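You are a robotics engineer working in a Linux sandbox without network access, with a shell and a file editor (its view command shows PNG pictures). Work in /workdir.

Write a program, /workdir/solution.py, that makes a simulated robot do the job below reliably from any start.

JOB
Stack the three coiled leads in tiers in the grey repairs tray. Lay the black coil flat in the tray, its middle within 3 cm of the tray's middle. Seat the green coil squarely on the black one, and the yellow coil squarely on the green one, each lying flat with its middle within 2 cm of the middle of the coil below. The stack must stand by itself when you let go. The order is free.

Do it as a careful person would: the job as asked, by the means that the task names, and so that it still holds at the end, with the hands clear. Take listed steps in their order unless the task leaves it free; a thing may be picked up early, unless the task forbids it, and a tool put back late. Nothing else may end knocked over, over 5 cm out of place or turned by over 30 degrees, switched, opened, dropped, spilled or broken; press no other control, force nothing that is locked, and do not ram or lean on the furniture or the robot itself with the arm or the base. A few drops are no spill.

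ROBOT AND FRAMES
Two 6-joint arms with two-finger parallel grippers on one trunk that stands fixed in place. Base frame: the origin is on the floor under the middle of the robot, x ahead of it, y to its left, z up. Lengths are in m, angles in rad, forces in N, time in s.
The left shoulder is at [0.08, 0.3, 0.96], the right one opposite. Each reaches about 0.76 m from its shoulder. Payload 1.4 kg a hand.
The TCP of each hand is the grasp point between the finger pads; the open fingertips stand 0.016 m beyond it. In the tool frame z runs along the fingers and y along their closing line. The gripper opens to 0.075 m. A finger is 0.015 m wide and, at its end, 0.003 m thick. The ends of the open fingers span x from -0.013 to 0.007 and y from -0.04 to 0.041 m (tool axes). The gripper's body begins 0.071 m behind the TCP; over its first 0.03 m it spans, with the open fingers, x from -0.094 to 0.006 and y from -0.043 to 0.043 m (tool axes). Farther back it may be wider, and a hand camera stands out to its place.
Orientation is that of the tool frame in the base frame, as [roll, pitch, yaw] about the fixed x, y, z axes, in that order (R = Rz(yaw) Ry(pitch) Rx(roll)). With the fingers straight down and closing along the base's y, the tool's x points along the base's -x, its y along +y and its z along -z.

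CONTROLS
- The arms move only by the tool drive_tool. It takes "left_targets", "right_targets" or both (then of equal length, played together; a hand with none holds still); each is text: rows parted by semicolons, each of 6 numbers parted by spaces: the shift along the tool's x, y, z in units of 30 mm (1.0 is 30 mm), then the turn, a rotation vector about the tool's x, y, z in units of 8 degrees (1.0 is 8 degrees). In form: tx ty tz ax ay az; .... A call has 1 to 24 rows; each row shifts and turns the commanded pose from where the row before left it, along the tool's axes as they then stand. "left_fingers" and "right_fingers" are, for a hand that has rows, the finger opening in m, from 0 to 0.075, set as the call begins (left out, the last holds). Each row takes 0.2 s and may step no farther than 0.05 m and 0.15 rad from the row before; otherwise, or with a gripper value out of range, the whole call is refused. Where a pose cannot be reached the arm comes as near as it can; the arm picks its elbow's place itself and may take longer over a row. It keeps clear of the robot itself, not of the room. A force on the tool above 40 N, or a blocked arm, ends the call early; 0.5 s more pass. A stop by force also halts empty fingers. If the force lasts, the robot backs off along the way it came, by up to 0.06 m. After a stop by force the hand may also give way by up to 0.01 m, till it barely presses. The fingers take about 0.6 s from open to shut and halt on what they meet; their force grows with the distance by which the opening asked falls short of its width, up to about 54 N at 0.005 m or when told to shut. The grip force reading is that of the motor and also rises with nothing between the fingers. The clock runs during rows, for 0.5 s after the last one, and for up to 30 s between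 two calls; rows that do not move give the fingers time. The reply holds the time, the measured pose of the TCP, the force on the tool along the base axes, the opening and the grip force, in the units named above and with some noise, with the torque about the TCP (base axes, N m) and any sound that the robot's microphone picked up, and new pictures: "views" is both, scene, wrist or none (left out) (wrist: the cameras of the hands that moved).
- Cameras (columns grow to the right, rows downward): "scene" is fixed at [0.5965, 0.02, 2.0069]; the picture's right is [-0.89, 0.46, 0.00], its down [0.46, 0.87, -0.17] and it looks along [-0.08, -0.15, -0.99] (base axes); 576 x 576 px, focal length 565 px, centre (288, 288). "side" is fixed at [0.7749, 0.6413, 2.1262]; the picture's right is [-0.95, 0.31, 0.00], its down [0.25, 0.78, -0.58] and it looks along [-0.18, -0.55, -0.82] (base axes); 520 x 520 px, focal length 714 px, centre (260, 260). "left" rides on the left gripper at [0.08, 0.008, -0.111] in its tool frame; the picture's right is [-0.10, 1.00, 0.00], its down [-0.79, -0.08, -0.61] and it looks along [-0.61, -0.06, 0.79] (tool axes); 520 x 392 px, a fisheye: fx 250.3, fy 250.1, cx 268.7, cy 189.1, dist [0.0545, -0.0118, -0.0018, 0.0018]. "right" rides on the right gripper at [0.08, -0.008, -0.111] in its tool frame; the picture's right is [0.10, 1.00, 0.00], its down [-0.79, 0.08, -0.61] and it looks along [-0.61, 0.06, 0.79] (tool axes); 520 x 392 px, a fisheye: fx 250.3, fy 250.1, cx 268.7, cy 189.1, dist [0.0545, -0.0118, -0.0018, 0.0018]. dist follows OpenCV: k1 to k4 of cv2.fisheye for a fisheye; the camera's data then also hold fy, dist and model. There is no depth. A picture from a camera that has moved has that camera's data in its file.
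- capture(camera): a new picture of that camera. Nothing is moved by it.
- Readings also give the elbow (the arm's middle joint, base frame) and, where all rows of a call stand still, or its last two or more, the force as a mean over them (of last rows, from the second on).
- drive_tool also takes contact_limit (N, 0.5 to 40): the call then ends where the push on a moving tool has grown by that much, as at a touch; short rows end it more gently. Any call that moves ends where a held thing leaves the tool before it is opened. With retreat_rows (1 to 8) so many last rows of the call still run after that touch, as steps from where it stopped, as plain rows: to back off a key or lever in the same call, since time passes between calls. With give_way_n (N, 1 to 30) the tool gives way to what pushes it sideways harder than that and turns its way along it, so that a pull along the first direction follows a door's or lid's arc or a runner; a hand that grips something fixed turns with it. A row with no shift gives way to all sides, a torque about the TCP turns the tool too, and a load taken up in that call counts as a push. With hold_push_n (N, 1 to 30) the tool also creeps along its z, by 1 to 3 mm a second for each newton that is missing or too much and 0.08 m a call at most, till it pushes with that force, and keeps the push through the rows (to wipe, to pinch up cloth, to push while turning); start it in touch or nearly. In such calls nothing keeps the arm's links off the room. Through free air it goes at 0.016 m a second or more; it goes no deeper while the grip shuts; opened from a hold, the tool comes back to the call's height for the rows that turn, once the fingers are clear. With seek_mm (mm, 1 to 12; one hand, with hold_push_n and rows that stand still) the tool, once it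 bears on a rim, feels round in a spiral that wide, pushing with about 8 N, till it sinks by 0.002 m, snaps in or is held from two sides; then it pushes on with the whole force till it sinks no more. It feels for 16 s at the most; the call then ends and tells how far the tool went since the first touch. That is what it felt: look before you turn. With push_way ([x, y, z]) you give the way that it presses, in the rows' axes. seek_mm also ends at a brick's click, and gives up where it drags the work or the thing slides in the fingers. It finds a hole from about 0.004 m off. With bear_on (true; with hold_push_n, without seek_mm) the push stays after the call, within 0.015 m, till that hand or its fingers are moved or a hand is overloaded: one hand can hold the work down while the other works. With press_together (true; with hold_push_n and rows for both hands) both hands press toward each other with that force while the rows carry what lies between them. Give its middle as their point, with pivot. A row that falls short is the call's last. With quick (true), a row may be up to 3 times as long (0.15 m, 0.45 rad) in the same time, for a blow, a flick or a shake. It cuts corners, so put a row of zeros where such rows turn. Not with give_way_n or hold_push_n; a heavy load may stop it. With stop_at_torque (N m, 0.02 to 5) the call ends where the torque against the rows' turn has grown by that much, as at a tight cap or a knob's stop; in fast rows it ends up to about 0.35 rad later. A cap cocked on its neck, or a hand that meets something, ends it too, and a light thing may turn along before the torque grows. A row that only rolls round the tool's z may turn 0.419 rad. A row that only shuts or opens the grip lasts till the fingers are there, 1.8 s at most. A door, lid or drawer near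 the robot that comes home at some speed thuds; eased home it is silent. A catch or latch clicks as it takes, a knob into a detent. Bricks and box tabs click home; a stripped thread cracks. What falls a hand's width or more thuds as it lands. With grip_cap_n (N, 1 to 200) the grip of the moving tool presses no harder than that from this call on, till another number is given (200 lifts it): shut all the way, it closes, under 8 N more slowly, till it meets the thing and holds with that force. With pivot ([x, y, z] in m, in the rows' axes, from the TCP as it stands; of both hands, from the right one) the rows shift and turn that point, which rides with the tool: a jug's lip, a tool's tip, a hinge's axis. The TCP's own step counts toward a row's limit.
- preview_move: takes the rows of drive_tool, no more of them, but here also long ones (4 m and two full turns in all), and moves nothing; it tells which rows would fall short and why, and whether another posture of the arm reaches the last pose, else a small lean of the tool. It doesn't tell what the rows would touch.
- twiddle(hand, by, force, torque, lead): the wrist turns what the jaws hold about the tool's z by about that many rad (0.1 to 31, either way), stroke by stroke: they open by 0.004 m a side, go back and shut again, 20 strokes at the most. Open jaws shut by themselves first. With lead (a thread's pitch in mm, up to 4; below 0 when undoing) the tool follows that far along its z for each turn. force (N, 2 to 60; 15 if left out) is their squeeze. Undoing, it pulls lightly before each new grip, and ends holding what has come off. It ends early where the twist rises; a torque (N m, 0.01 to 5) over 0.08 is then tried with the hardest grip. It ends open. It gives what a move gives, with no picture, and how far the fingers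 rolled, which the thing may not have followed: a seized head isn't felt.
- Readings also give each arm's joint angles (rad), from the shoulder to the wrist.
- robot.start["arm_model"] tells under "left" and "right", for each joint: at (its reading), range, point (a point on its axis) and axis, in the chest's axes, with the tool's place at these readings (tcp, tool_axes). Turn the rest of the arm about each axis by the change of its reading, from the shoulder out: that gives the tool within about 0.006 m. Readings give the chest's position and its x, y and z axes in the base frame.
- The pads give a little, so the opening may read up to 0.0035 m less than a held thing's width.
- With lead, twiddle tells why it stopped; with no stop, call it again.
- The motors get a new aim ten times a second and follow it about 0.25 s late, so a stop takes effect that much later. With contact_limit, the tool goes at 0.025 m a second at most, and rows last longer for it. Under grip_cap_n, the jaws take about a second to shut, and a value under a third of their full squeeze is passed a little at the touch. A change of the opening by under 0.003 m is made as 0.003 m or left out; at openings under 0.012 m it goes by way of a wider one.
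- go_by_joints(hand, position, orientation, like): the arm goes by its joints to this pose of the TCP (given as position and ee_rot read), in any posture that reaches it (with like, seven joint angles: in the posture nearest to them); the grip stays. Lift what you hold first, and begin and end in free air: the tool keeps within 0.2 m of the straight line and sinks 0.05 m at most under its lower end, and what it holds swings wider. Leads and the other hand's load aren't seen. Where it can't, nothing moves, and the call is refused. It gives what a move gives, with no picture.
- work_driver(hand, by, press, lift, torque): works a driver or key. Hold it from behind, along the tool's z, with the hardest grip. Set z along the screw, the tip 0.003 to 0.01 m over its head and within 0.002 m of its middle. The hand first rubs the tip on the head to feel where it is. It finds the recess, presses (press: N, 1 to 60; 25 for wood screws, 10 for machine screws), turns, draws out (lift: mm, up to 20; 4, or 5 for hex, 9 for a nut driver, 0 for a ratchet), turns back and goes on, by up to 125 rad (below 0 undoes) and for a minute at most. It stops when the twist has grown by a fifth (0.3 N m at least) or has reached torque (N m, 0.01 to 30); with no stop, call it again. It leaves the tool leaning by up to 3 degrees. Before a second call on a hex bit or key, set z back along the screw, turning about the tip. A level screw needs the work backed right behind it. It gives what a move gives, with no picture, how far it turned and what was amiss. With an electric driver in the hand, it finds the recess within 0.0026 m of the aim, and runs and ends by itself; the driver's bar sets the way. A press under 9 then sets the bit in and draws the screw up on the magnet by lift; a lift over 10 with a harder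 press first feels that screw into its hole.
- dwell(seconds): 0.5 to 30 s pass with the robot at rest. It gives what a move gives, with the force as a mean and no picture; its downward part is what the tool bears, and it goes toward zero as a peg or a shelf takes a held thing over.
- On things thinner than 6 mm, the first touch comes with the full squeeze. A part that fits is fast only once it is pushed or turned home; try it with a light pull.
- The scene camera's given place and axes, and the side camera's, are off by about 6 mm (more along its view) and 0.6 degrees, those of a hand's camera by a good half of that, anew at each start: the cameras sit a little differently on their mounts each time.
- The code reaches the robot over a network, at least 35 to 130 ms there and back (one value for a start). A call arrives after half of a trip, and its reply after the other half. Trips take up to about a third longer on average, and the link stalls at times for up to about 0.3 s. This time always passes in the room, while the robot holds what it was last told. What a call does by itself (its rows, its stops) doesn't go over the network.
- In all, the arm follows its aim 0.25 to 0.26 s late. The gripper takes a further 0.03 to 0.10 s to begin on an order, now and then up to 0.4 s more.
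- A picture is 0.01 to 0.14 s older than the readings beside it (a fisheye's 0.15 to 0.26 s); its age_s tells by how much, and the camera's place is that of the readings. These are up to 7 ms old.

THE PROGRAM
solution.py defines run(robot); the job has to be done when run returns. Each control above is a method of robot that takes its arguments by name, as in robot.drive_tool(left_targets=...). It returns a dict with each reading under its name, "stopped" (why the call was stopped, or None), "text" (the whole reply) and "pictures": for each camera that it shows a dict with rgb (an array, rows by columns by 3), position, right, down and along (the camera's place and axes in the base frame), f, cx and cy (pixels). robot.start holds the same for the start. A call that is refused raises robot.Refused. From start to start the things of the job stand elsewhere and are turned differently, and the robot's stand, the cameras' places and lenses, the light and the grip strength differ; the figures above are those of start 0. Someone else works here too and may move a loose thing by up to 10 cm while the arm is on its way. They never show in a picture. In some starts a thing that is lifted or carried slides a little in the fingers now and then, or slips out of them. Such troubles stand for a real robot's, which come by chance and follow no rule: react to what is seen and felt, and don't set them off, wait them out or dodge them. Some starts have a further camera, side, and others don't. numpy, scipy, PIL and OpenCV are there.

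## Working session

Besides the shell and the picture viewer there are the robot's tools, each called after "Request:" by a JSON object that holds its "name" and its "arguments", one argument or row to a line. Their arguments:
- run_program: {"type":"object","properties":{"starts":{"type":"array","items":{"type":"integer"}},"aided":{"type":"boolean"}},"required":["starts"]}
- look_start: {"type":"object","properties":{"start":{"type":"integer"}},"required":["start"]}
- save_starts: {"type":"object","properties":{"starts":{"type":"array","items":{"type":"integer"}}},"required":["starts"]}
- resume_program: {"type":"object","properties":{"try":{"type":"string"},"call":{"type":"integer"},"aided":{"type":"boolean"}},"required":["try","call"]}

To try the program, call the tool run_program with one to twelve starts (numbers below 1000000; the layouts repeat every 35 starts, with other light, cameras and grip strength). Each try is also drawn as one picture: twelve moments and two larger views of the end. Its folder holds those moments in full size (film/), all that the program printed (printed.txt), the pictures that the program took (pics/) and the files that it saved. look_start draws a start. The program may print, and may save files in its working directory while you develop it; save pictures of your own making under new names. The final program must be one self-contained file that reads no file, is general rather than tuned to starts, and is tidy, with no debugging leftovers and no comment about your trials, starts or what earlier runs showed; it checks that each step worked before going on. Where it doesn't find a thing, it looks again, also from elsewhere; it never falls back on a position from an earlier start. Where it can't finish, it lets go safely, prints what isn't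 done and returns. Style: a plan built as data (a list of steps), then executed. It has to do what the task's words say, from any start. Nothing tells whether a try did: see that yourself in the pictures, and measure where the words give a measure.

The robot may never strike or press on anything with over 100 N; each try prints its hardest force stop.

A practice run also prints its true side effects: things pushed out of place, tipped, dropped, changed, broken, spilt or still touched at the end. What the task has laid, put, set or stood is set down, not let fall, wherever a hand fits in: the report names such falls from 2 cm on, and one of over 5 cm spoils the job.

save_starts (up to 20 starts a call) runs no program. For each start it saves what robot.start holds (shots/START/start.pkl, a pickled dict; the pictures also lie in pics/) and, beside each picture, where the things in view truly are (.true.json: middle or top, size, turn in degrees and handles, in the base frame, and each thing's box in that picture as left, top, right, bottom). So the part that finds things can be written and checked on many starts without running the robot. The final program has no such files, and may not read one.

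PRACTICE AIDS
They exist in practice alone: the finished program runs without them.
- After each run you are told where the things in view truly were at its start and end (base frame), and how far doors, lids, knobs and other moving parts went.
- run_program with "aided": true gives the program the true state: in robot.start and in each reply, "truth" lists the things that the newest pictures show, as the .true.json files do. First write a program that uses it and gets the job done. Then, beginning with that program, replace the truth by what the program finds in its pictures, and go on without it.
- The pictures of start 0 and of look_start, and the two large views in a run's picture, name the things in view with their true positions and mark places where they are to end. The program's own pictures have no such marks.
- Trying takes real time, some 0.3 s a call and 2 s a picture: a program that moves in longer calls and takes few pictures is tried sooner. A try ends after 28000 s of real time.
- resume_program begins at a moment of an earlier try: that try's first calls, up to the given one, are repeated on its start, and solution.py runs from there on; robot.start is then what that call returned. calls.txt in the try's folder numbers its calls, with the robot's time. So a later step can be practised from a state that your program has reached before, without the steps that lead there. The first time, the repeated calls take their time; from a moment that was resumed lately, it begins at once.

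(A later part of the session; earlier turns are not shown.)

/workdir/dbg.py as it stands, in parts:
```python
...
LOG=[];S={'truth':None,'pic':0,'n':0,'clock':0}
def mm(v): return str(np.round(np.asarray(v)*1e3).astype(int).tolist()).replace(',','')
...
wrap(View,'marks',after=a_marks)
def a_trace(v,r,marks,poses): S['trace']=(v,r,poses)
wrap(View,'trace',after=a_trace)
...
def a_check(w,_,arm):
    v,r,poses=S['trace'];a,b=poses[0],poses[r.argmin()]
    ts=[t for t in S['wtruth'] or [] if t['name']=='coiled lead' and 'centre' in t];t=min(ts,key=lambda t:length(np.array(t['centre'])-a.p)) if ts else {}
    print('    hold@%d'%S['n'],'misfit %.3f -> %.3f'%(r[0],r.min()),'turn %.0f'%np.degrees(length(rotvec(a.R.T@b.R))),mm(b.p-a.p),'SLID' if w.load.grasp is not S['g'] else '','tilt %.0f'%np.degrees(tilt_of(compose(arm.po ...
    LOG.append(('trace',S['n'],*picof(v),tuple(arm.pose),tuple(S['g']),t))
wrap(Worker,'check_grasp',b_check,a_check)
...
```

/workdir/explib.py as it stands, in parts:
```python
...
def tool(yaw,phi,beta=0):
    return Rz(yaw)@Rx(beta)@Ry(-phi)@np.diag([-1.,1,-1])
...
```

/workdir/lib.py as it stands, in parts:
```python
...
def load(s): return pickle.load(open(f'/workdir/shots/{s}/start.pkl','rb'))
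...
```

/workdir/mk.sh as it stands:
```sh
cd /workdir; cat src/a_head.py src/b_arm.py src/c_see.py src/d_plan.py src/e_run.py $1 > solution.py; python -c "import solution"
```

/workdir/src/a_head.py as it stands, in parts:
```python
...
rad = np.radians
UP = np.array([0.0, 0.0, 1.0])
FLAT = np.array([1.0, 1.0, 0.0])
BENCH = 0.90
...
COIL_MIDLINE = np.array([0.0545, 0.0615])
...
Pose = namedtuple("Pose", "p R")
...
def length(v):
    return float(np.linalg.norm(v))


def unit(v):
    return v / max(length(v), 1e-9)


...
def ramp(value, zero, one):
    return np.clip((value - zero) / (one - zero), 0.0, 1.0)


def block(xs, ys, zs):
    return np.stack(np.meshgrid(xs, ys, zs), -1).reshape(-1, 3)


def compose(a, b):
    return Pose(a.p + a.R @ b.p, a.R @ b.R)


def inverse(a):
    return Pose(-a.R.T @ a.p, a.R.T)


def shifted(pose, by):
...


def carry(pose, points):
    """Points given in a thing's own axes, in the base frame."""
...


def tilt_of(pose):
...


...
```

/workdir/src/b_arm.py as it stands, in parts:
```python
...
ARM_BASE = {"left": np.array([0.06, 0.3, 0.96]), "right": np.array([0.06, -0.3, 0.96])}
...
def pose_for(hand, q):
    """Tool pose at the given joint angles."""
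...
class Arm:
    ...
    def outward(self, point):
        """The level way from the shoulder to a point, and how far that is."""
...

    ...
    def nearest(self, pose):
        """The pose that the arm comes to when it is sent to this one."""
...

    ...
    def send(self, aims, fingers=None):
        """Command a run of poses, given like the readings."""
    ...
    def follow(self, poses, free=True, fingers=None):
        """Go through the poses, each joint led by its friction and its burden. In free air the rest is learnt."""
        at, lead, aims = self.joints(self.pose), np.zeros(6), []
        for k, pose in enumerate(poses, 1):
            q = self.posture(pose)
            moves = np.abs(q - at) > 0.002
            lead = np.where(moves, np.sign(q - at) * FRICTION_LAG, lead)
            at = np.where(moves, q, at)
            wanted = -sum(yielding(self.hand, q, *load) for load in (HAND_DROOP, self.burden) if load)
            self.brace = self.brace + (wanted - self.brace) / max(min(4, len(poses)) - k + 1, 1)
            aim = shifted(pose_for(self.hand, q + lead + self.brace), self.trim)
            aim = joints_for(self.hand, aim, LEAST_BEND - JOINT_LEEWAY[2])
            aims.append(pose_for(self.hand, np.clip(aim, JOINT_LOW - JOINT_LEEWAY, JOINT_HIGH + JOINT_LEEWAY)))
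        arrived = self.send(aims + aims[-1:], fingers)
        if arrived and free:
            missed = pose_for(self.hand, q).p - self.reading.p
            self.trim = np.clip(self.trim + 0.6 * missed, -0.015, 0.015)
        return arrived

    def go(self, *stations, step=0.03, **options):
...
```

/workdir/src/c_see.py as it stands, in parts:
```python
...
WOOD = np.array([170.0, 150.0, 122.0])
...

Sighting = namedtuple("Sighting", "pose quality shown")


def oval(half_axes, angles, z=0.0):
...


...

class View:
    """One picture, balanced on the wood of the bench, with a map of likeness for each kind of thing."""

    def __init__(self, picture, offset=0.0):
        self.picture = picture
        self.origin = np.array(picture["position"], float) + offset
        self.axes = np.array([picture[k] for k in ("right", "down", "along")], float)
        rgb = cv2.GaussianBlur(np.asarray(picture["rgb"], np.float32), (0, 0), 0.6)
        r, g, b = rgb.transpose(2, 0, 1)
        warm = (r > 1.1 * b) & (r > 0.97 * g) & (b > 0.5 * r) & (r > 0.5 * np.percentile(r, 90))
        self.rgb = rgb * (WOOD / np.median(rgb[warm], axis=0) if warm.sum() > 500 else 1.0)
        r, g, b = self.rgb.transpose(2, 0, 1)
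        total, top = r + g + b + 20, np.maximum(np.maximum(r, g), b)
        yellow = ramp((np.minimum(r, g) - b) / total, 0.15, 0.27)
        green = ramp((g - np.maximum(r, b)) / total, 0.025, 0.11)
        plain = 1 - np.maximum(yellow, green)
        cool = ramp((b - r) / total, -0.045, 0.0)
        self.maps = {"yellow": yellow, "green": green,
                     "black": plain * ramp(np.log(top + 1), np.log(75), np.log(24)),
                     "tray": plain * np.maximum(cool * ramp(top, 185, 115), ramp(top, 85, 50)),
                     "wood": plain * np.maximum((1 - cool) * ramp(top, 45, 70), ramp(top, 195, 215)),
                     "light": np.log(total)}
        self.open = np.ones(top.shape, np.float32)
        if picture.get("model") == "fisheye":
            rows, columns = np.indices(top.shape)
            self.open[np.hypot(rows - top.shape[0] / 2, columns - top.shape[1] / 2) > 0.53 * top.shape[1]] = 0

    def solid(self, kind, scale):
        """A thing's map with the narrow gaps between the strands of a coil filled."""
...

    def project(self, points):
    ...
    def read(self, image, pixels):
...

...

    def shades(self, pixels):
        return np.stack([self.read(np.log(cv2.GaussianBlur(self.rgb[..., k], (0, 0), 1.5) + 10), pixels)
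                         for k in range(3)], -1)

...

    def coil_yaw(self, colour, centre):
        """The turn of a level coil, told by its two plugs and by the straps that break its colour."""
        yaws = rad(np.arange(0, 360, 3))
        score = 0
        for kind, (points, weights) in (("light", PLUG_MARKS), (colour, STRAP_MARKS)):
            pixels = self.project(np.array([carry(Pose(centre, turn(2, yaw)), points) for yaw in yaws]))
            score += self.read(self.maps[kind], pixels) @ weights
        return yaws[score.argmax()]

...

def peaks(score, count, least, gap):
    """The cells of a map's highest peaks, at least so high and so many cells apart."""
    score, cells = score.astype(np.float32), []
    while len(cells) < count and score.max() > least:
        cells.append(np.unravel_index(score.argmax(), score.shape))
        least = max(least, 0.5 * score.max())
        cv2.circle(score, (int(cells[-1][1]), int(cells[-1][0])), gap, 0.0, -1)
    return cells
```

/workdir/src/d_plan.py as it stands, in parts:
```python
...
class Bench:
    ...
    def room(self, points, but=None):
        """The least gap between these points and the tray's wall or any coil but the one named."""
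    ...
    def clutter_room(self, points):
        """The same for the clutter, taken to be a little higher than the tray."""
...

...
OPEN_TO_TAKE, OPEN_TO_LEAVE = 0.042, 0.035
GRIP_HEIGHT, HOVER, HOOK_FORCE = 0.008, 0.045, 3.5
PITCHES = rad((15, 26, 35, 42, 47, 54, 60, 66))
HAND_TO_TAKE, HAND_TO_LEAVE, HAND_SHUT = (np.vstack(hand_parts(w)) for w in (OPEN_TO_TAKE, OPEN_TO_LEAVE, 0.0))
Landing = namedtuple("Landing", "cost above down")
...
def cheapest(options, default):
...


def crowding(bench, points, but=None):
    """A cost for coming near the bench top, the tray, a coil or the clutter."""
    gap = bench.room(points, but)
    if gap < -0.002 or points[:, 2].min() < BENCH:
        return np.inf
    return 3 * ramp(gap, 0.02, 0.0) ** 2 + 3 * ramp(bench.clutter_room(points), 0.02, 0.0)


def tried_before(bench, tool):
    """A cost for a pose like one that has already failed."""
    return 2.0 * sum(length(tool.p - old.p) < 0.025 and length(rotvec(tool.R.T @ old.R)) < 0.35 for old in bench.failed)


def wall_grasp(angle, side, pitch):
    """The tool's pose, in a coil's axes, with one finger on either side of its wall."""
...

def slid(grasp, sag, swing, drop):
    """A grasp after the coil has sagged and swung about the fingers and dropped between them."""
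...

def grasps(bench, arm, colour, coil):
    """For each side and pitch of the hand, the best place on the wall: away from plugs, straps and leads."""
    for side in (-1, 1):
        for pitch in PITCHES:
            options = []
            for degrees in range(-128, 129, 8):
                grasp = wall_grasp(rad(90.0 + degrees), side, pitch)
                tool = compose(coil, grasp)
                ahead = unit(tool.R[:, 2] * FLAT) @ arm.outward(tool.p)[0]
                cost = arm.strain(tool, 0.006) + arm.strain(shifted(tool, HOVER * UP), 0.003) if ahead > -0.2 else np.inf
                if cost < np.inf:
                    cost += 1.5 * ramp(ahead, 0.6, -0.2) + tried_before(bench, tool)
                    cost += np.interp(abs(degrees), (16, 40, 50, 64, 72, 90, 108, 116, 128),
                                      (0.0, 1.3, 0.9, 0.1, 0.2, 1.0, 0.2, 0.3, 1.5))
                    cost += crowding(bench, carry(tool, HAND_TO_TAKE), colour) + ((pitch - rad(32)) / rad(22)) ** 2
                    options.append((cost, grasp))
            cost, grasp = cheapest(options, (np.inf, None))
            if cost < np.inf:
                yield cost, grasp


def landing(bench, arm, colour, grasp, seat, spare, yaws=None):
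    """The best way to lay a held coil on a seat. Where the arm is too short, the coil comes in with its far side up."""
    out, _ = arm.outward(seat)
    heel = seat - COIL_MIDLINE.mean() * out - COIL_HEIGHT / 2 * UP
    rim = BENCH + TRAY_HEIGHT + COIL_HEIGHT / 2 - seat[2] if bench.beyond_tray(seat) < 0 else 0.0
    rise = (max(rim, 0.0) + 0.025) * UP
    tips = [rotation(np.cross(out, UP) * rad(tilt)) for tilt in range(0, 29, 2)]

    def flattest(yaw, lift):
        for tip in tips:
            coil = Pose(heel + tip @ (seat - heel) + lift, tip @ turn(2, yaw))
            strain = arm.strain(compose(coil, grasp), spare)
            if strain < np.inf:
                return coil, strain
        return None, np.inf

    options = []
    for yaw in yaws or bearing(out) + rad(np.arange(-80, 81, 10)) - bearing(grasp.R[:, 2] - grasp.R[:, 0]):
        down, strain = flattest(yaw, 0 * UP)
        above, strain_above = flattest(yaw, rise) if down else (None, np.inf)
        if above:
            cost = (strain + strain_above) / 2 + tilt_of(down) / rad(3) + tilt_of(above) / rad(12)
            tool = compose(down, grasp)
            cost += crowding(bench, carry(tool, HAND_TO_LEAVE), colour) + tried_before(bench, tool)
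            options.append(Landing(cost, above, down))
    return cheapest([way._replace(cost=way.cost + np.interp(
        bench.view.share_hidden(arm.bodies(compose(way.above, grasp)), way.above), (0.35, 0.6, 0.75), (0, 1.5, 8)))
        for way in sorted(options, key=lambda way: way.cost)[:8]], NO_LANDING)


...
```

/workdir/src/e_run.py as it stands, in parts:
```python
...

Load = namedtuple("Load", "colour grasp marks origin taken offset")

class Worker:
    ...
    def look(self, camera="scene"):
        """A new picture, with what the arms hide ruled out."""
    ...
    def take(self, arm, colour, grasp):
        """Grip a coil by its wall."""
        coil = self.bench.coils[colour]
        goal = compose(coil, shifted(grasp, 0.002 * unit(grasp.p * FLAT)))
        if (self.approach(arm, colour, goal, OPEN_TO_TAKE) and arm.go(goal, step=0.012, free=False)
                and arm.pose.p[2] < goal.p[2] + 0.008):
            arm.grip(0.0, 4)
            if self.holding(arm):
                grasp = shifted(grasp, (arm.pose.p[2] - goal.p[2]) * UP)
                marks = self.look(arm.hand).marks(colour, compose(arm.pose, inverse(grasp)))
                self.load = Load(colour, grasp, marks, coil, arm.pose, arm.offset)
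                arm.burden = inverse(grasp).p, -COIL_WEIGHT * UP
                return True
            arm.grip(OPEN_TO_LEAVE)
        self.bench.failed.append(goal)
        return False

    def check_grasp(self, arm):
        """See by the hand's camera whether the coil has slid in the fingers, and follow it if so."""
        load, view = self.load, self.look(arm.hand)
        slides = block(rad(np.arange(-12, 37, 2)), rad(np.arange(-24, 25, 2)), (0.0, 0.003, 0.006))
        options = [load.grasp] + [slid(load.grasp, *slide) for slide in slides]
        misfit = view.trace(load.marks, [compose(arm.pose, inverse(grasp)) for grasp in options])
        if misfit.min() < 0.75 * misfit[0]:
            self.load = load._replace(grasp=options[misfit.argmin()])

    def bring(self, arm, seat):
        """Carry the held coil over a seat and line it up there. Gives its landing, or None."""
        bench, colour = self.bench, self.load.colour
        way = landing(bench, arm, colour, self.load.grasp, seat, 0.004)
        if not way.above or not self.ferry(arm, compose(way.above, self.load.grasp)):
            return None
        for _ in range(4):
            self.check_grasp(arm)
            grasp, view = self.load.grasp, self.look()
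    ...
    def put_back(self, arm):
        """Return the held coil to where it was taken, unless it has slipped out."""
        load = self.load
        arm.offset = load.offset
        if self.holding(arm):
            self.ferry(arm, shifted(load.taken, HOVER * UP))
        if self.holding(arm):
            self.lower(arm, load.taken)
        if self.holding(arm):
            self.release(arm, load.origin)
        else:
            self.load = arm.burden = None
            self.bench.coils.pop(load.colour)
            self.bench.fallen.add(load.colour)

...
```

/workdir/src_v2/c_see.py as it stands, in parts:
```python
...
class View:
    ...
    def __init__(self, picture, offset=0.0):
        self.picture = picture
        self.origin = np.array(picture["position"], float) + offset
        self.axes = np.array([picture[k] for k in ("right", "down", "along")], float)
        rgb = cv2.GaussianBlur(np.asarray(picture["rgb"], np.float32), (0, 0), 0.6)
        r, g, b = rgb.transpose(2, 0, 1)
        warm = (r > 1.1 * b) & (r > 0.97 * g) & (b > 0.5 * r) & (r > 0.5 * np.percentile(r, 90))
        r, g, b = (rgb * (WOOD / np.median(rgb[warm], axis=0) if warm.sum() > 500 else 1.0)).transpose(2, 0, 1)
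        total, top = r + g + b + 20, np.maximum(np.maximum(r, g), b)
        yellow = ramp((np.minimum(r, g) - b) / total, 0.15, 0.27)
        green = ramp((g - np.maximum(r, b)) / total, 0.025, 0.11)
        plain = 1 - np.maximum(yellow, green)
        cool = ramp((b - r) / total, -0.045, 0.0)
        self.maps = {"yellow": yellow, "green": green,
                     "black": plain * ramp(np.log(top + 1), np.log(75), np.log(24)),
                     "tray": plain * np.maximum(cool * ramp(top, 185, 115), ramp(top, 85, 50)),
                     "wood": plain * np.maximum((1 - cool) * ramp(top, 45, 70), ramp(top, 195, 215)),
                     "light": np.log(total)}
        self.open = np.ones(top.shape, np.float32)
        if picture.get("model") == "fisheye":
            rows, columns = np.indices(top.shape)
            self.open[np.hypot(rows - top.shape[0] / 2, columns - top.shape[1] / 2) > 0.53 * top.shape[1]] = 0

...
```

```bash
cd /workdir; python - <<'EOF'
def sub(f,a,b):
    s=open(f).read(); assert s.count(a)==1,(f,a,s.count(a)); open(f,'w').write(s.replace(a,b))
def cut(f,a,b,new):
    s=open(f).read(); i=s.index(a); j=s.index(b,i); open(f,'w').write(s[:i]+new+s[j:])
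f='src/c_see.py'
sub(f,'''        self.rgb = rgb * (WOOD / np.median(rgb[warm], axis=0) if warm.sum() > 500 else 1.0)
        r, g, b = self.rgb.transpose(2, 0, 1)
''','''        r, g, b = (rgb * (WOOD / np.median(rgb[warm], axis=0) if warm.sum() > 500 else 1.0)).transpose(2, 0, 1)
''')
cut(f,'    def shades(self','    def coil_yaw(self','''    def looks(self, colour, points):
        """At these points, the likeness to a colour and the fine grain of the brightness."""
        tint, fine, coarse = (cv2.GaussianBlur(self.maps[kind], (0, 0), blur)
                              for kind, blur in ((colour, 1.5), ("light", 1.2), ("light", 6.0)))
        pixels = self.project(points)
        return self.read(tint, pixels), self.read(fine - coarse, pixels)

    def marks(self, colour, coil):
        """Points on and just off the side of a coil that faces the camera, and how they look in this picture."""
        angles = rad(np.arange(0.0, 360, 4))
        points = np.vstack([oval(COIL_MIDLINE + 0.003, angles, z) for z in np.arange(-0.026, 0.023, 0.002)])
        facing = np.sum(points * FLAT * (carry(inverse(coil), self.origin) - points), 1) > 0.0005
        points = points[facing & (self.read(self.open, self.project(carry(coil, points))) > 0.5)]
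        own = self.read(cv2.erode(self.solid(colour, 1000), np.ones((5, 5))), self.project(carry(coil, points))) > 0.5
        return Marks(points, own, *self.looks(colour, carry(coil, points)))

    def trace(self, colour, marks, poses):
        """For each pose of a coil, how well its marks from an earlier picture match this one."""
        tint, grain = self.looks(colour, np.array([carry(pose, marks.points) for pose in poses]))
        return (correlation(tint, marks.tint) + correlation(grain[:, marks.own], marks.grain[marks.own])) / 2

''')
sub(f,'''Sighting = namedtuple("Sighting", "pose quality shown")
''','''Sighting = namedtuple("Sighting", "pose quality shown")
Marks = namedtuple("Marks", "points own tint grain")
''')
s=open(f).read();i=s.index('\n\ndef peaks(');peaks=s[i:];s=s[:i]
s=s.replace('''

class View:''',peaks+'''

def correlation(rows, pattern):
    """How well each row follows a pattern, from -1 to 1."""
    if len(pattern) < 20:
        return np.zeros(len(rows))
    rows, pattern = rows - rows.mean(1, keepdims=True), pattern - pattern.mean()
    return rows @ pattern / (np.linalg.norm(rows, axis=1) * length(pattern) + 1e-9)


class View:''')
open(f,'w').write(s)
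f='src/e_run.py'
sub(f,'"colour grasp marks origin taken offset"','"colour grasp marks origin taken offset first_grasp"')
sub(f,'Load(colour, grasp, marks, coil, arm.pose, arm.offset)','Load(colour, grasp, marks, coil, arm.pose, arm.offset, grasp)')
cut(f,'        load, view = self.load, self.look(arm.hand)','    def bring(','''        load = self.load
        options = [slid(load.first_grasp, *slide) for slide in SLIDES]
        match = self.look(arm.hand).trace(load.colour, load.marks, [compose(arm.pose, inverse(g)) for g in options])
        match -= 0.2 * np.array([length(grasp.R - load.grasp.R) for grasp in options])
        if match.max() > 0.3:
            self.load = load._replace(grasp=options[match.argmax()])

''')
sub(f,'''
Load = ''','''SLIDES = block(rad(np.arange(-10, 37, 2)), rad(np.arange(-24, 25, 2)), np.arange(0.0, 0.009, 0.002))

Load = ''')
f='src/d_plan.py'
cut(f,'def crowding(','def tried_before','''def crowding(bench, arm, points, but=None):
    """A cost for coming near the bench top, the tray, a coil, the clutter or the other arm where it is parked."""
    gap = bench.room(points, but)
    to_other = np.maximum(points[:, 0] - 0.37, np.abs(points[:, 1] + ARM_BASE[arm.hand][1]) - 0.05).min()
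    if gap < -0.002 or points[:, 2].min() < BENCH or to_other < 0.04:
        return np.inf
    return 3 * (ramp(gap, 0.02, 0.0) ** 2 + ramp(bench.clutter_room(points), 0.02, 0.0) + ramp(to_other, 0.08, 0.04))


def stiff_aloft(arm, tool):
    """A cost for a pose that the wrist cannot keep at the height of carrying."""
    aloft = Pose(np.r_[tool.p[:2], CARRYING_HEIGHT], tool.R)
    return 0.0 if arm.strain(aloft) < np.inf else length(arm.nearest(aloft).p - aloft.p) / 0.03


''')
sub(f,'GRIP_HEIGHT, HOVER, HOOK_FORCE = 0.008, 0.045, 3.5','GRIP_HEIGHT, HOVER, CARRYING_HEIGHT, HOOK_FORCE = 0.008, 0.045, 1.04, 3.5')
cut(f,'def grasps(','def landing(','''def grasp_cost(bench, arm, colour, tool, degrees):
    """How awkward a grasp is that lies so many degrees round the wall from the plugs' tips."""
    ahead = unit(tool.R[:, 2] * FLAT) @ arm.outward(tool.p)[0]
    strain = arm.strain(tool, 0.006) + arm.strain(shifted(tool, HOVER * UP), 0.003) if ahead > -0.2 else np.inf
    if strain == np.inf:
        return np.inf
    in_the_way = np.interp(abs(degrees), (16, 40, 50, 64, 72, 90, 108, 116, 128),
                           (0.0, 1.3, 0.9, 0.1, 0.2, 1.0, 0.2, 0.3, 1.5))
    near_edge = 1.5 * ramp(bench.clutter_room(tool.p), 0.08, 0.03)
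    return (strain + in_the_way + near_edge + 1.5 * ramp(ahead, 0.6, -0.2) + stiff_aloft(arm, tool)
            + tried_before(bench, tool) + crowding(bench, arm, carry(tool, HAND_TO_TAKE), colour))


def grasps(bench, arm, colour, coil):
    """For each side and pitch of the hand, the best place on the wall: away from plugs, straps and leads."""
    for side in (-1, 1):
        for pitch in PITCHES:
            options = [(degrees, wall_grasp(rad(90.0 + degrees), side, pitch)) for degrees in range(-128, 129, 8)]
            cost, grasp = cheapest([(grasp_cost(bench, arm, colour, compose(coil, grasp), degrees), grasp)
                                    for degrees, grasp in options], None)
            if cost < np.inf:
                yield cost + ((pitch - rad(32)) / rad(22)) ** 2, grasp


''')
sub(f,'''            cost += crowding(bench, carry(tool, HAND_TO_LEAVE), colour) + tried_before(bench, tool)
''','''            cost += crowding(bench, arm, carry(tool, HAND_TO_LEAVE), colour) + tried_before(bench, tool)
            cost += stiff_aloft(arm, compose(above, grasp))
''')
sub(f,'''            options.append(Landing(cost, above, down))
''','''            options += [Landing(cost, above, down)] * bool(cost < np.inf)
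''')
f='src/b_arm.py'
sub(f,'''        arrived = self.send(aims + aims[-1:], fingers)
        if arrived and free:
            missed = pose_for(self.hand, q).p - self.reading.p
            self.trim = np.clip(self.trim + 0.6 * missed, -0.015, 0.015)
        return arrived
''','''        if not self.send(aims + aims[-1:], fingers):
            return False
        missed = pose_for(self.hand, q).p - self.reading.p
        if free and length(missed) < 0.035:
            self.trim = np.clip(self.trim + 0.6 * missed, -0.015, 0.015)
        return not free or length(missed) < 0.035
''')
s=open('dbg.py').read()
s=s.replace("def a_trace(v,r,marks,poses): S['trace']=(v,r,poses)","def a_trace(v,r,c,marks,poses): S['trace']=(v,r.copy(),poses)")
i=s.index("    v,r,poses=S['trace']");j=s.index("    LOG.append(('trace'")
s=s[:i]+"""    v,r,poses=S['trace'];a=compose(arm.pose,inverse(w.load.grasp));k=np.argmin([length(p.R-a.R)+length(p.p-a.p) for p in poses])
    ts=[t for t in S['wtruth'] or [] if t['name']=='coiled lead' and 'centre' in t];t=min(ts,key=lambda t:length(np.array(t['centre'])-a.p)) if ts else {}
    print('    hold@%d'%S['n'],'match %.2f/%.2f'%(r[k],r.max()),'slide',np.round(SLIDES[k]*[57.3,57.3,1e3]).astype(int),'tilt %.0f'%np.degrees(tilt_of(a)),'true',t.get('tilt'),t and mm(t['centre'][2]-a.p[2]),'w',arm.opening)
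"""+s[j:]
open('dbg.py','w').write(s)
EOF
sh mk.sh dbg.py; for r in 'range(0,9)' 'range(9,18)' 'range(18,27)' 'range(27,35)'; do python t6.py "$r" > /tmp/o_$(echo $r | tr -dc 0-9).txt 2>&1 & done; wait; cat /tmp/o_09.txt /tmp/o_918.txt /tmp/o_1827.txt /tmp/o_2735.txt | sed 's/ gap[0-9-]* low[0-9]*//g; s/ roll[0-9-]*//g'
```

```text
 0 y0.70 L p47 t0/4 c5.1 | R p35 t0/0 c1.8 | drawr g52 120mm, R p47 t0/0 c1.8 2s
 1 y0.69 L p47 t0/2 c1.4 | R p42 t0/0 c1.8 | drawr g49 120mm, R p47 t0/0 c1.8 2s
 2 y0.60 R p35 t0/0 c3.9 | R p26 t0/0 c4.1 | R p47 t0/0 c7.1 3s
 3 y0.73 L p42 t0/0 c0.6 | R p47 t0/0 c1.8 | drawr g55 120mm, R p47 t0/0 c2.3 1s
 4 y0.72 L p47 t0/0 c2.3 | R p47 t2/6 c6.9 | drawr g58 120mm, R p47 t6/8 c6.0 4s
 5 y0.72 L p42 t0/4 c0.9 | R p42 t0/0 c1.6 | drawr g58 120mm, R p47 t0/0 c2.0 1s
 6 y0.67 L p42 t0/0 c1.3 | R p35 t0/0 c1.7 | drawr g52 119mm, R p42 t0/0 c1.6 2s
 7 y0.68 L p42 t0/0 c0.4 | R p35 t0/0 c1.6 | drawr g52 120mm, R p47 t0/0 c1.8 1s
 8 y0.73 viaL p47 t0/0 c3.6, R p47 t0/2 c1.1 | R p47 t0/4 c3.1 | drawr g61 120mm, R p47 t0/4 c3.8 2s
 9 y0.71 L p47 t0/6 c2.0 | R p42 t0/0 c1.7 | drawr g55 120mm, R p47 t0/0 c2.1 2s
10 y0.70 L p26 t0/0 c0.2 | L p47 t0/0 c3.3 | drawr g52 120mm, R p47 t0/0 c2.4 2s
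11 y0.72 L p42 t0/2 c1.3 | R p26 t0/0 c2.3 | drawr g58 120mm, R p47 t0/0 c2.8 2s
12 y0.71 L p35 t0/6 c2.8 | R p42 t0/0 c1.9 | drawr g55 120mm, R p47 t0/0 c1.8 2s
13 y0.73 viaL p35 t0/0 c4.8, R p42 t0/0 c3.7 | R p26 t0/0 c3.9 | drawr g55 120mm, R p47 t0/0 c3.5 5s
14 y0.62 L p42 t0/2 c4.4 | R p35 t0/0 c1.7 | R p47 t0/0 c2.2 1s
15 y0.61 L p35 t0/8 c3.6 | R p47 t0/0 c5.0 | R p47 t0/0 c1.8 1s
16 y0.67 L p35 t0/6 c2.9 | R p35 t0/0 c1.7 | drawr g49 118mm, R p42 t0/0 c1.7 2s
17 y0.74 viaL p35 t0/0 c11.2, L p42 t16/22 c9.9 | R p47 t16/20 c8.6 | drawr g61 120mm, drawr g46 90mm, R p47 t16/18 c8.4 6s
18 y0.75 L p47 t0/6 c1.7 | viaR p47 t0/0 c7.8, L p47 t2/6 c3.8 | drawr g64 120mm, drawr g46 102mm, viaR p42 t0/0 c5.3, L p47 t4/6 c3.8 9s
19 y0.73 L p47 t0/8 c1.9 | R p47 t0/0 c2.3 | drawr g61 120mm, R p47 t0/0 c4.2 2s
20 y0.70 L p47 t0/6 c1.8 | R p42 t0/0 c1.8 | drawr g52 120mm, R p47 t0/0 c2.0 2s
21 y0.69 L p42 t0/0 c0.5 | R p47 t0/0 c5.1 | drawr g43 120mm, R p47 t0/0 c2.0 3s
22 y0.71 L p35 t0/0 c0.1 | R p47 t0/4 c3.4 | drawr g55 120mm, R p47 t2/6 c3.3 2s
23 y0.70 L p35 t0/0 c0.7 | viaR p35 t0/0 c3.0, L p42 t0/0 c2.0 | drawr g52 120mm, viaR p47 t0/0 c3.9, L p42 t0/0 c2.3 4s
24 y0.69 L p47 t0/0 c1.7 | R p47 t10/14 c7.5 | drawr g52 120mm, R p47 t12/14 c7.3 2s
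25 y0.62 L p47 t0/6 c2.4 | R p42 t0/0 c2.3 | R p47 t0/0 c2.5 1s
26 y0.64 R p35 t0/0 c2.4 | R p26 t0/0 c2.5 | drawr g46 94mm, R p47 t0/0 c1.9 1s
27 y0.73 L p47 t0/2 c1.3 | R p47 t0/4 c2.8 | drawr g61 120mm, drawr g43 82mm, R p47 t2/4 c3.2 3s
28 y0.62 L p42 t0/0 c0.4 | L p42 t0/0 c6.2 | R p47 t10/14 c8.6 3s
29 y0.58 L p42 t0/0 c0.6 | R p47 t0/0 c5.0 | R p42 t0/0 c2.3 2s
30 y0.72 L p47 t0/4 c3.9 | R p26 t0/0 c1.9 | drawr g58 120mm, R p47 t0/0 c3.2 1s
31 y0.72 L p42 t0/0 c1.8 | R p47 t0/0 c2.3 | drawr g58 120mm, R p47 t0/0 c2.7 1s
32 y0.67 L p42 t0/2 c4.2 | R p42 t0/0 c2.0 | drawr g49 120mm, R p42 t0/0 c1.9 1s
33 y0.69 L p47 t0/0 c0.7 | R p47 t0/0 c3.9 | drawr g52 120mm, R p47 t0/0 c2.4 1s
34 y0.73 L p42 t0/0 c0.6 | R p35 t0/0 c2.3 | drawr g61 120mm, drawr g43 77mm, R p42 t0/0 c1.7 3s
```

```bash
cd /workdir; ls; wc -l src/*.py dbg.py; cat mk.sh; cat src/a_head.py src/b_arm.py
```

```text
ana3.py
avg.py
col.py
dbg.py
dbgx.py
e1.py
e2.py
e3.py
e4.py
e5.py
explib.py
kin.py
kin0.py
lib.py
mk.sh
mont.py
o1.txt
o2.txt
pics
runs
shots
show.sh
solution.py
src
src_v1
src_v2
start0
sum.py
sum2.py
sum3.py
summ.py
t1.py
t10.py
t11.py
t12.py
t13.py
t14.py
t15.py
t16.py
t17.py
t2.py
t3.py
t4.py
t5.py
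t6.py
t7.py
t8.py
t9.py
tile.py
v
x1.py
x2.py
x3.py
zoom.py
zoom2.py
   95 src/a_head.py
  192 src/b_arm.py
  280 src/c_see.py
  339 src/d_plan.py
  312 src/e_run.py
   75 dbg.py
 1293 total
cd /workdir; cat src/a_head.py src/b_arm.py src/c_see.py src/d_plan.py src/e_run.py $1 > solution.py; python -c "import solution"
"""Stack three coiled leads in the repairs tray: black, then green, then yellow."""

import re
from collections import Counter, namedtuple

import cv2
import numpy as np
from scipy.optimize import linprog
from scipy.spatial.transform import Rotation

rad = np.radians
UP = np.array([0.0, 0.0, 1.0])
FLAT = np.array([1.0, 1.0, 0.0])

BENCH = 0.90
TRAY_HALF, TRAY_HEIGHT, TRAY_WALL, TRAY_FLOOR = np.array([0.10, 0.13]), 0.05, 0.01, 0.004
COIL_HEIGHT, COIL_WALL, COIL_WEIGHT = 0.03, 0.016, 1.7
COIL_MIDLINE = np.array([0.0545, 0.0615])
COIL_REACH = COIL_MIDLINE.max() + COIL_WALL / 2
COLOURS = ("black", "green", "yellow")


# ---------------------------------------------------------------- poses

Pose = namedtuple("Pose", "p R")


def turn(axis, angle):
    """Rotation matrix about the coordinate axis 0, 1 or 2."""
    c, s = np.cos(angle), np.sin(angle)
    i, j = (axis + 1) % 3, (axis + 2) % 3
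    m = np.eye(3)
    m[i, i], m[i, j], m[j, i], m[j, j] = c, -s, s, c
    return m


def rotvec(matrix):
    return Rotation.from_matrix(matrix).as_rotvec()


def rotation(vector):
    return Rotation.from_rotvec(vector).as_matrix()


def length(v):
    return float(np.linalg.norm(v))


def unit(v):
    return v / max(length(v), 1e-9)


def bearing(v):
    return np.arctan2(v[1], v[0])


def apart(a, b):
    """Distance of two points as seen from above."""
    return length((a - b)[:2])


def ramp(value, zero, one):
    return np.clip((value - zero) / (one - zero), 0.0, 1.0)


def block(xs, ys, zs):
    return np.stack(np.meshgrid(xs, ys, zs), -1).reshape(-1, 3)


def compose(a, b):
    return Pose(a.p + a.R @ b.p, a.R @ b.R)


def inverse(a):
    return Pose(-a.R.T @ a.p, a.R.T)


def shifted(pose, by):
    return Pose(pose.p + by, pose.R)


def carry(pose, points):
    """Points given in a thing's own axes, in the base frame."""
    return pose.p + points @ pose.R.T


def tilt_of(pose):
    return np.arccos(min(1.0, abs(pose.R[2, 2])))


def between(a, b, step, step_turn=0.11):
    """Poses on the straight way from pose a (left out) to pose b."""
    twist = rotvec(a.R.T @ b.R)
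    n = max(1, int(np.ceil(max(length(b.p - a.p) / step, length(twist) / step_turn))))
    return [Pose(a.p + (b.p - a.p) * k / n, a.R @ rotation(twist * k / n)) for k in range(1, n + 1)]


# ---------------------------------------------------------------- arms

HANDS = ("left", "right")
ARM_BASE = {"left": np.array([0.06, 0.3, 0.96]), "right": np.array([0.06, -0.3, 0.96])}
SHOULDER_OUT, UPPER_ARM, WRIST_LINK = 0.02, 0.264, 0.074
FOREARM, FOREARM_BEND = np.hypot(0.245, 0.06), np.arctan2(0.06, 0.245)
WRIST_TO_TCP = np.array([0.044, 0.0, 0.1663])
FINGERTIP = 0.016
FINGERS_DOWN = np.diag([-1.0, 1.0, -1.0])
TOOL_AT_ZERO = np.array([[0.0, 0.0, 1.0], [0.0, 1.0, 0.0], [-1.0, 0.0, 0.0]])
LEAST_BEND = 0.24
JOINT_LOW = np.array([-2.5, -1.5, FOREARM_BEND + LEAST_BEND, -1.5, -1.5, -2.02])
JOINT_HIGH = np.array([2.5, 2.0, 3.0, 1.5, 1.5, 2.02])
JOINT_LEEWAY = np.array([0.03, 0.03, 0.05, 0.025, 0.025, 0.025])
STIFFNESS = np.array([80.0, 80.0, 80.0, 10.0, 9.0, 9.0])
FRICTION_LAG = np.array([0.003, 0.012, 0.008, 0.007, 0.005, 0.005])
HAND_DROOP = np.array([-0.02, 0.0, -0.11]), -0.8 * UP


def hand_parts(opening):
    """The hand as convex clouds of points in the tool frame: two fingers, the body and the camera."""
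    stations = ((FINGERTIP, -0.008, 0.003), (0.006, -0.012, 0.005), (-0.004, -0.016, 0.008), (-0.015, -0.027, 0.014),
                (-0.027, -0.039, 0.020), (-0.04, -0.052, 0.027), (-0.055, -0.067, 0.031))
    fingers = [np.vstack([block(np.linspace(back, 0.007, 3), side * (opening / 2 + np.array([0, thick])), z)
                          for z, back, thick in stations]) for side in (-1, 1)]
    body = block(np.linspace(-0.094, 0.006, 6), np.linspace(-0.048, 0.048, 5), (-0.071, -0.09, -0.11, -0.135, -0.16))
    camera = np.vstack([block((0.071, 0.088, 0.105), (-0.025, 0.0, 0.025), (-0.104, -0.121, -0.138)),
                        block((0.02, 0.037, 0.054), (-0.015, 0.015), -0.113)])
    return fingers + [body, camera]


def joints_for(hand, pose, least_bend=0.0):
    """Joint angles for a tool pose; beyond reach the elbow comes out at its least bend."""
    w = pose.p - pose.R @ WRIST_TO_TCP - ARM_BASE[hand]
    swing = bearing(w)
    m = turn(2, -swing) @ pose.R @ TOOL_AT_ZERO.T
    pitch = np.arctan2(-m[2, 0], m[0, 0])
    x = np.hypot(w[0], w[1]) - SHOULDER_OUT - WRIST_LINK * np.cos(pitch)
    z = w[2] + WRIST_LINK * np.sin(pitch)
    cosine = (x * x + z * z - UPPER_ARM ** 2 - FOREARM ** 2) / (2 * UPPER_ARM * FOREARM)
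    bend = max(least_bend, np.arccos(min(1.0, max(-1.0, cosine))))
    lift = np.arctan2(x, z) - np.arctan2(FOREARM * np.sin(bend), UPPER_ARM + FOREARM * np.cos(bend))
    elbow = bend + FOREARM_BEND
    return np.array([swing, lift, elbow, pitch - lift - elbow + np.pi / 2,
                     np.arcsin(min(1.0, max(-1.0, m[1, 0]))), np.arctan2(-m[1, 2], m[1, 1])])


def pose_for(hand, q):
    """Tool pose at the given joint angles."""
    fore = q[1] + q[2] - FOREARM_BEND
    pitch = q[1] + q[2] + q[3] - np.pi / 2
    x = SHOULDER_OUT + UPPER_ARM * np.sin(q[1]) + FOREARM * np.sin(fore) + WRIST_LINK * np.cos(pitch)
    z = UPPER_ARM * np.cos(q[1]) + FOREARM * np.cos(fore) - WRIST_LINK * np.sin(pitch)
    R = turn(2, q[0]) @ turn(1, pitch) @ turn(2, q[4]) @ turn(0, q[5]) @ TOOL_AT_ZERO
    return Pose(ARM_BASE[hand] + turn(2, q[0]) @ [x, 0.0, z] + R @ WRIST_TO_TCP, R)


def yielding(hand, q, point, force):
    """How far the soft joints give way to a force that acts on a point of the tool."""
    here = carry(pose_for(hand, q), point)
    levers = np.array([carry(pose_for(hand, q + nudge), point) - here for nudge in 1e-4 * np.eye(6)]) / 1e-4
    return levers @ force / STIFFNESS


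class Arm:
    """One arm. Its poses are in the scene camera's frame, which lies off the readings by a learnt offset."""

    def __init__(self, robot, hand):
        self.robot, self.hand = robot, hand
        self.offset, self.trim, self.brace = np.zeros(3), np.zeros(3), np.zeros(6)
        self.burden, self.in_step = None, False
        self.take(robot.start)
        self.aim = self.reading

    def take(self, reply):
        self.reading = Pose(np.array(reply[self.hand + "_position"], float),
                            Rotation.from_euler("xyz", reply[self.hand + "_ee_rot"]).as_matrix())
        self.opening = reply[self.hand + "_grip_width"]

    @property
    def pose(self):
        return shifted(self.reading, self.offset)

    def outward(self, point):
        """The level way from the shoulder to a point, and how far that is."""
        way = (point - self.offset - ARM_BASE[self.hand]) * FLAT
        return unit(way), length(way) - SHOULDER_OUT

    def joints(self, pose, least_bend=0.0):
        return joints_for(self.hand, shifted(pose, -self.offset), least_bend)

    def posture(self, pose):
        """The joint angles that the arm takes for a pose. Where it is too short, the hand leans outward."""
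        if self.joints(pose)[2] < JOINT_LOW[2]:
            axis, lean = np.cross(self.outward(pose.p)[0], UP), 0.0
            for step in rad(12.0) / 2 ** np.arange(7):
                lean += step * (self.joints(Pose(pose.p, rotation((lean + step) * axis) @ pose.R))[2] < JOINT_LOW[2])
            pose = Pose(pose.p, rotation(lean * axis) @ pose.R)
        return np.clip(self.joints(pose, LEAST_BEND), JOINT_LOW, JOINT_HIGH)

    def nearest(self, pose):
        """The pose that the arm comes to when it is sent to this one."""
        return shifted(pose_for(self.hand, self.posture(pose)), self.offset)

    def strain(self, pose, spare=0.0):
        """A cost for joints near their ends; infinite if the pose, set farther out by spare, is out of reach."""
        q = self.joints(shifted(pose, spare * self.outward(pose.p)[0]))
        slack = np.minimum(q - JOINT_LOW, JOINT_HIGH - q)
        return np.inf if slack.min() < 0 else float(np.sum(ramp(slack, 0.5, 0.0) ** 2))

    def bodies(self, pose=None):
        """Convex clouds that cover the hand and the arm's links."""
        pose = self.pose if pose is None else pose
        q, base = self.joints(pose), ARM_BASE[self.hand] + self.offset
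        swing = turn(2, q[0])
        elbow = base + swing @ [SHOULDER_OUT + UPPER_ARM * np.sin(q[1]), 0.0, UPPER_ARM * np.cos(q[1])]
        wrist = pose.p - pose.R @ WRIST_TO_TCP
        knuckle = wrist - WRIST_LINK * swing @ turn(1, q[1] + q[2] + q[3] - np.pi / 2)[:, 0]
        ball, chain = 0.04 * block((-1, 1), (-1, 1), (-1, 1)) @ swing.T, (base, elbow, knuckle, wrist)
        return ([carry(pose, part) for part in hand_parts(self.opening)]
                + [np.vstack([a + ball, b + ball]) for a, b in zip(chain, chain[1:])])

    def call(self, control, aims, **arguments):
        """Use a control that commands these aims, and note how far it got. False if refused, stopped or short."""
        try:
            reply = getattr(self.robot, control)(**arguments)
        except self.robot.Refused:
            return False
        self.take(reply)
        short = re.search(r"out of reach.*?row ([1-9]\d*)", reply["text"])
        self.aim = aims[:int(short[1])][-1] if short else aims[-1]
        if reply["stopped"]:
            self.aim, self.brace = self.reading, np.zeros(6)
        if reply["stopped"] or short:
            self.in_step = False
            return False
        return True

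    def send(self, aims, fingers=None):
        """Command a run of poses, given like the readings."""
        poses = [self.aim]
        for aim in aims:
            poses += between(poses[-1], aim, 0.048, 0.145)
        for k in range(0, len(poses) - 1, 24):
            part = poses[k:k + 25]
            rows = [np.r_[a.R.T @ (b.p - a.p) / 0.03, rotvec(a.R.T @ b.R) / rad(8)] for a, b in zip(part, part[1:])]
            arguments = {self.hand + "_targets": "; ".join(" ".join("%.5f" % v for v in row) for row in rows)}
            if fingers is not None:
                arguments[self.hand + "_fingers"] = fingers
            if not self.call("drive_tool", part[1:], **arguments):
                return False
        return True

    def rest_at(self, pose):
        """Go to a pose nearby by the joints. That also brings the robot's commanded pose into step with the aim."""
        aim = shifted(pose, -self.offset)
        if self.call("go_by_joints", [aim], hand=self.hand, position=aim.p.tolist(),
                     orientation=Rotation.from_matrix(aim.R).as_euler("xyz").tolist(),
                     like=list(self.robot.start[self.hand + "_joint angles"])):
            self.brace, self.in_step = np.zeros(6), True

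    def follow(self, poses, free=True, fingers=None):
        """Go through the poses, each joint led by its friction and its burden. In free air the rest is learnt."""
        at, lead, aims = self.joints(self.pose), np.zeros(6), []
        for k, pose in enumerate(poses, 1):
            q = self.posture(pose)
            moves = np.abs(q - at) > 0.002
            lead = np.where(moves, np.sign(q - at) * FRICTION_LAG, lead)
            at = np.where(moves, q, at)
            wanted = -sum(yielding(self.hand, q, *load) for load in (HAND_DROOP, self.burden) if load)
            self.brace = self.brace + (wanted - self.brace) / max(min(4, len(poses)) - k + 1, 1)
            aim = shifted(pose_for(self.hand, q + lead + self.brace), self.trim)
            aim = joints_for(self.hand, aim, LEAST_BEND - JOINT_LEEWAY[2])
            aims.append(pose_for(self.hand, np.clip(aim, JOINT_LOW - JOINT_LEEWAY, JOINT_HIGH + JOINT_LEEWAY)))
        if not self.send(aims + aims[-1:], fingers):
            return False
        missed = pose_for(self.hand, q).p - self.reading.p
        if free and length(missed) < 0.035:
            self.trim = np.clip(self.trim + 0.6 * missed, -0.015, 0.015)
        return not free or length(missed) < 0.035

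    def go(self, *stations, step=0.03, **options):
        """Straight lines through the stations, slowing at the end."""
        poses = [self.pose]
        for station in stations:
            poses += between(poses[-1], station, step)
        return self.follow(poses[1:-1] + between(poses[-2], poses[-1], max(step / 3, 0.004), 0.05), **options)

    def grip(self, opening, rows=3):
        return self.send([self.aim] * rows, fingers=opening)
```

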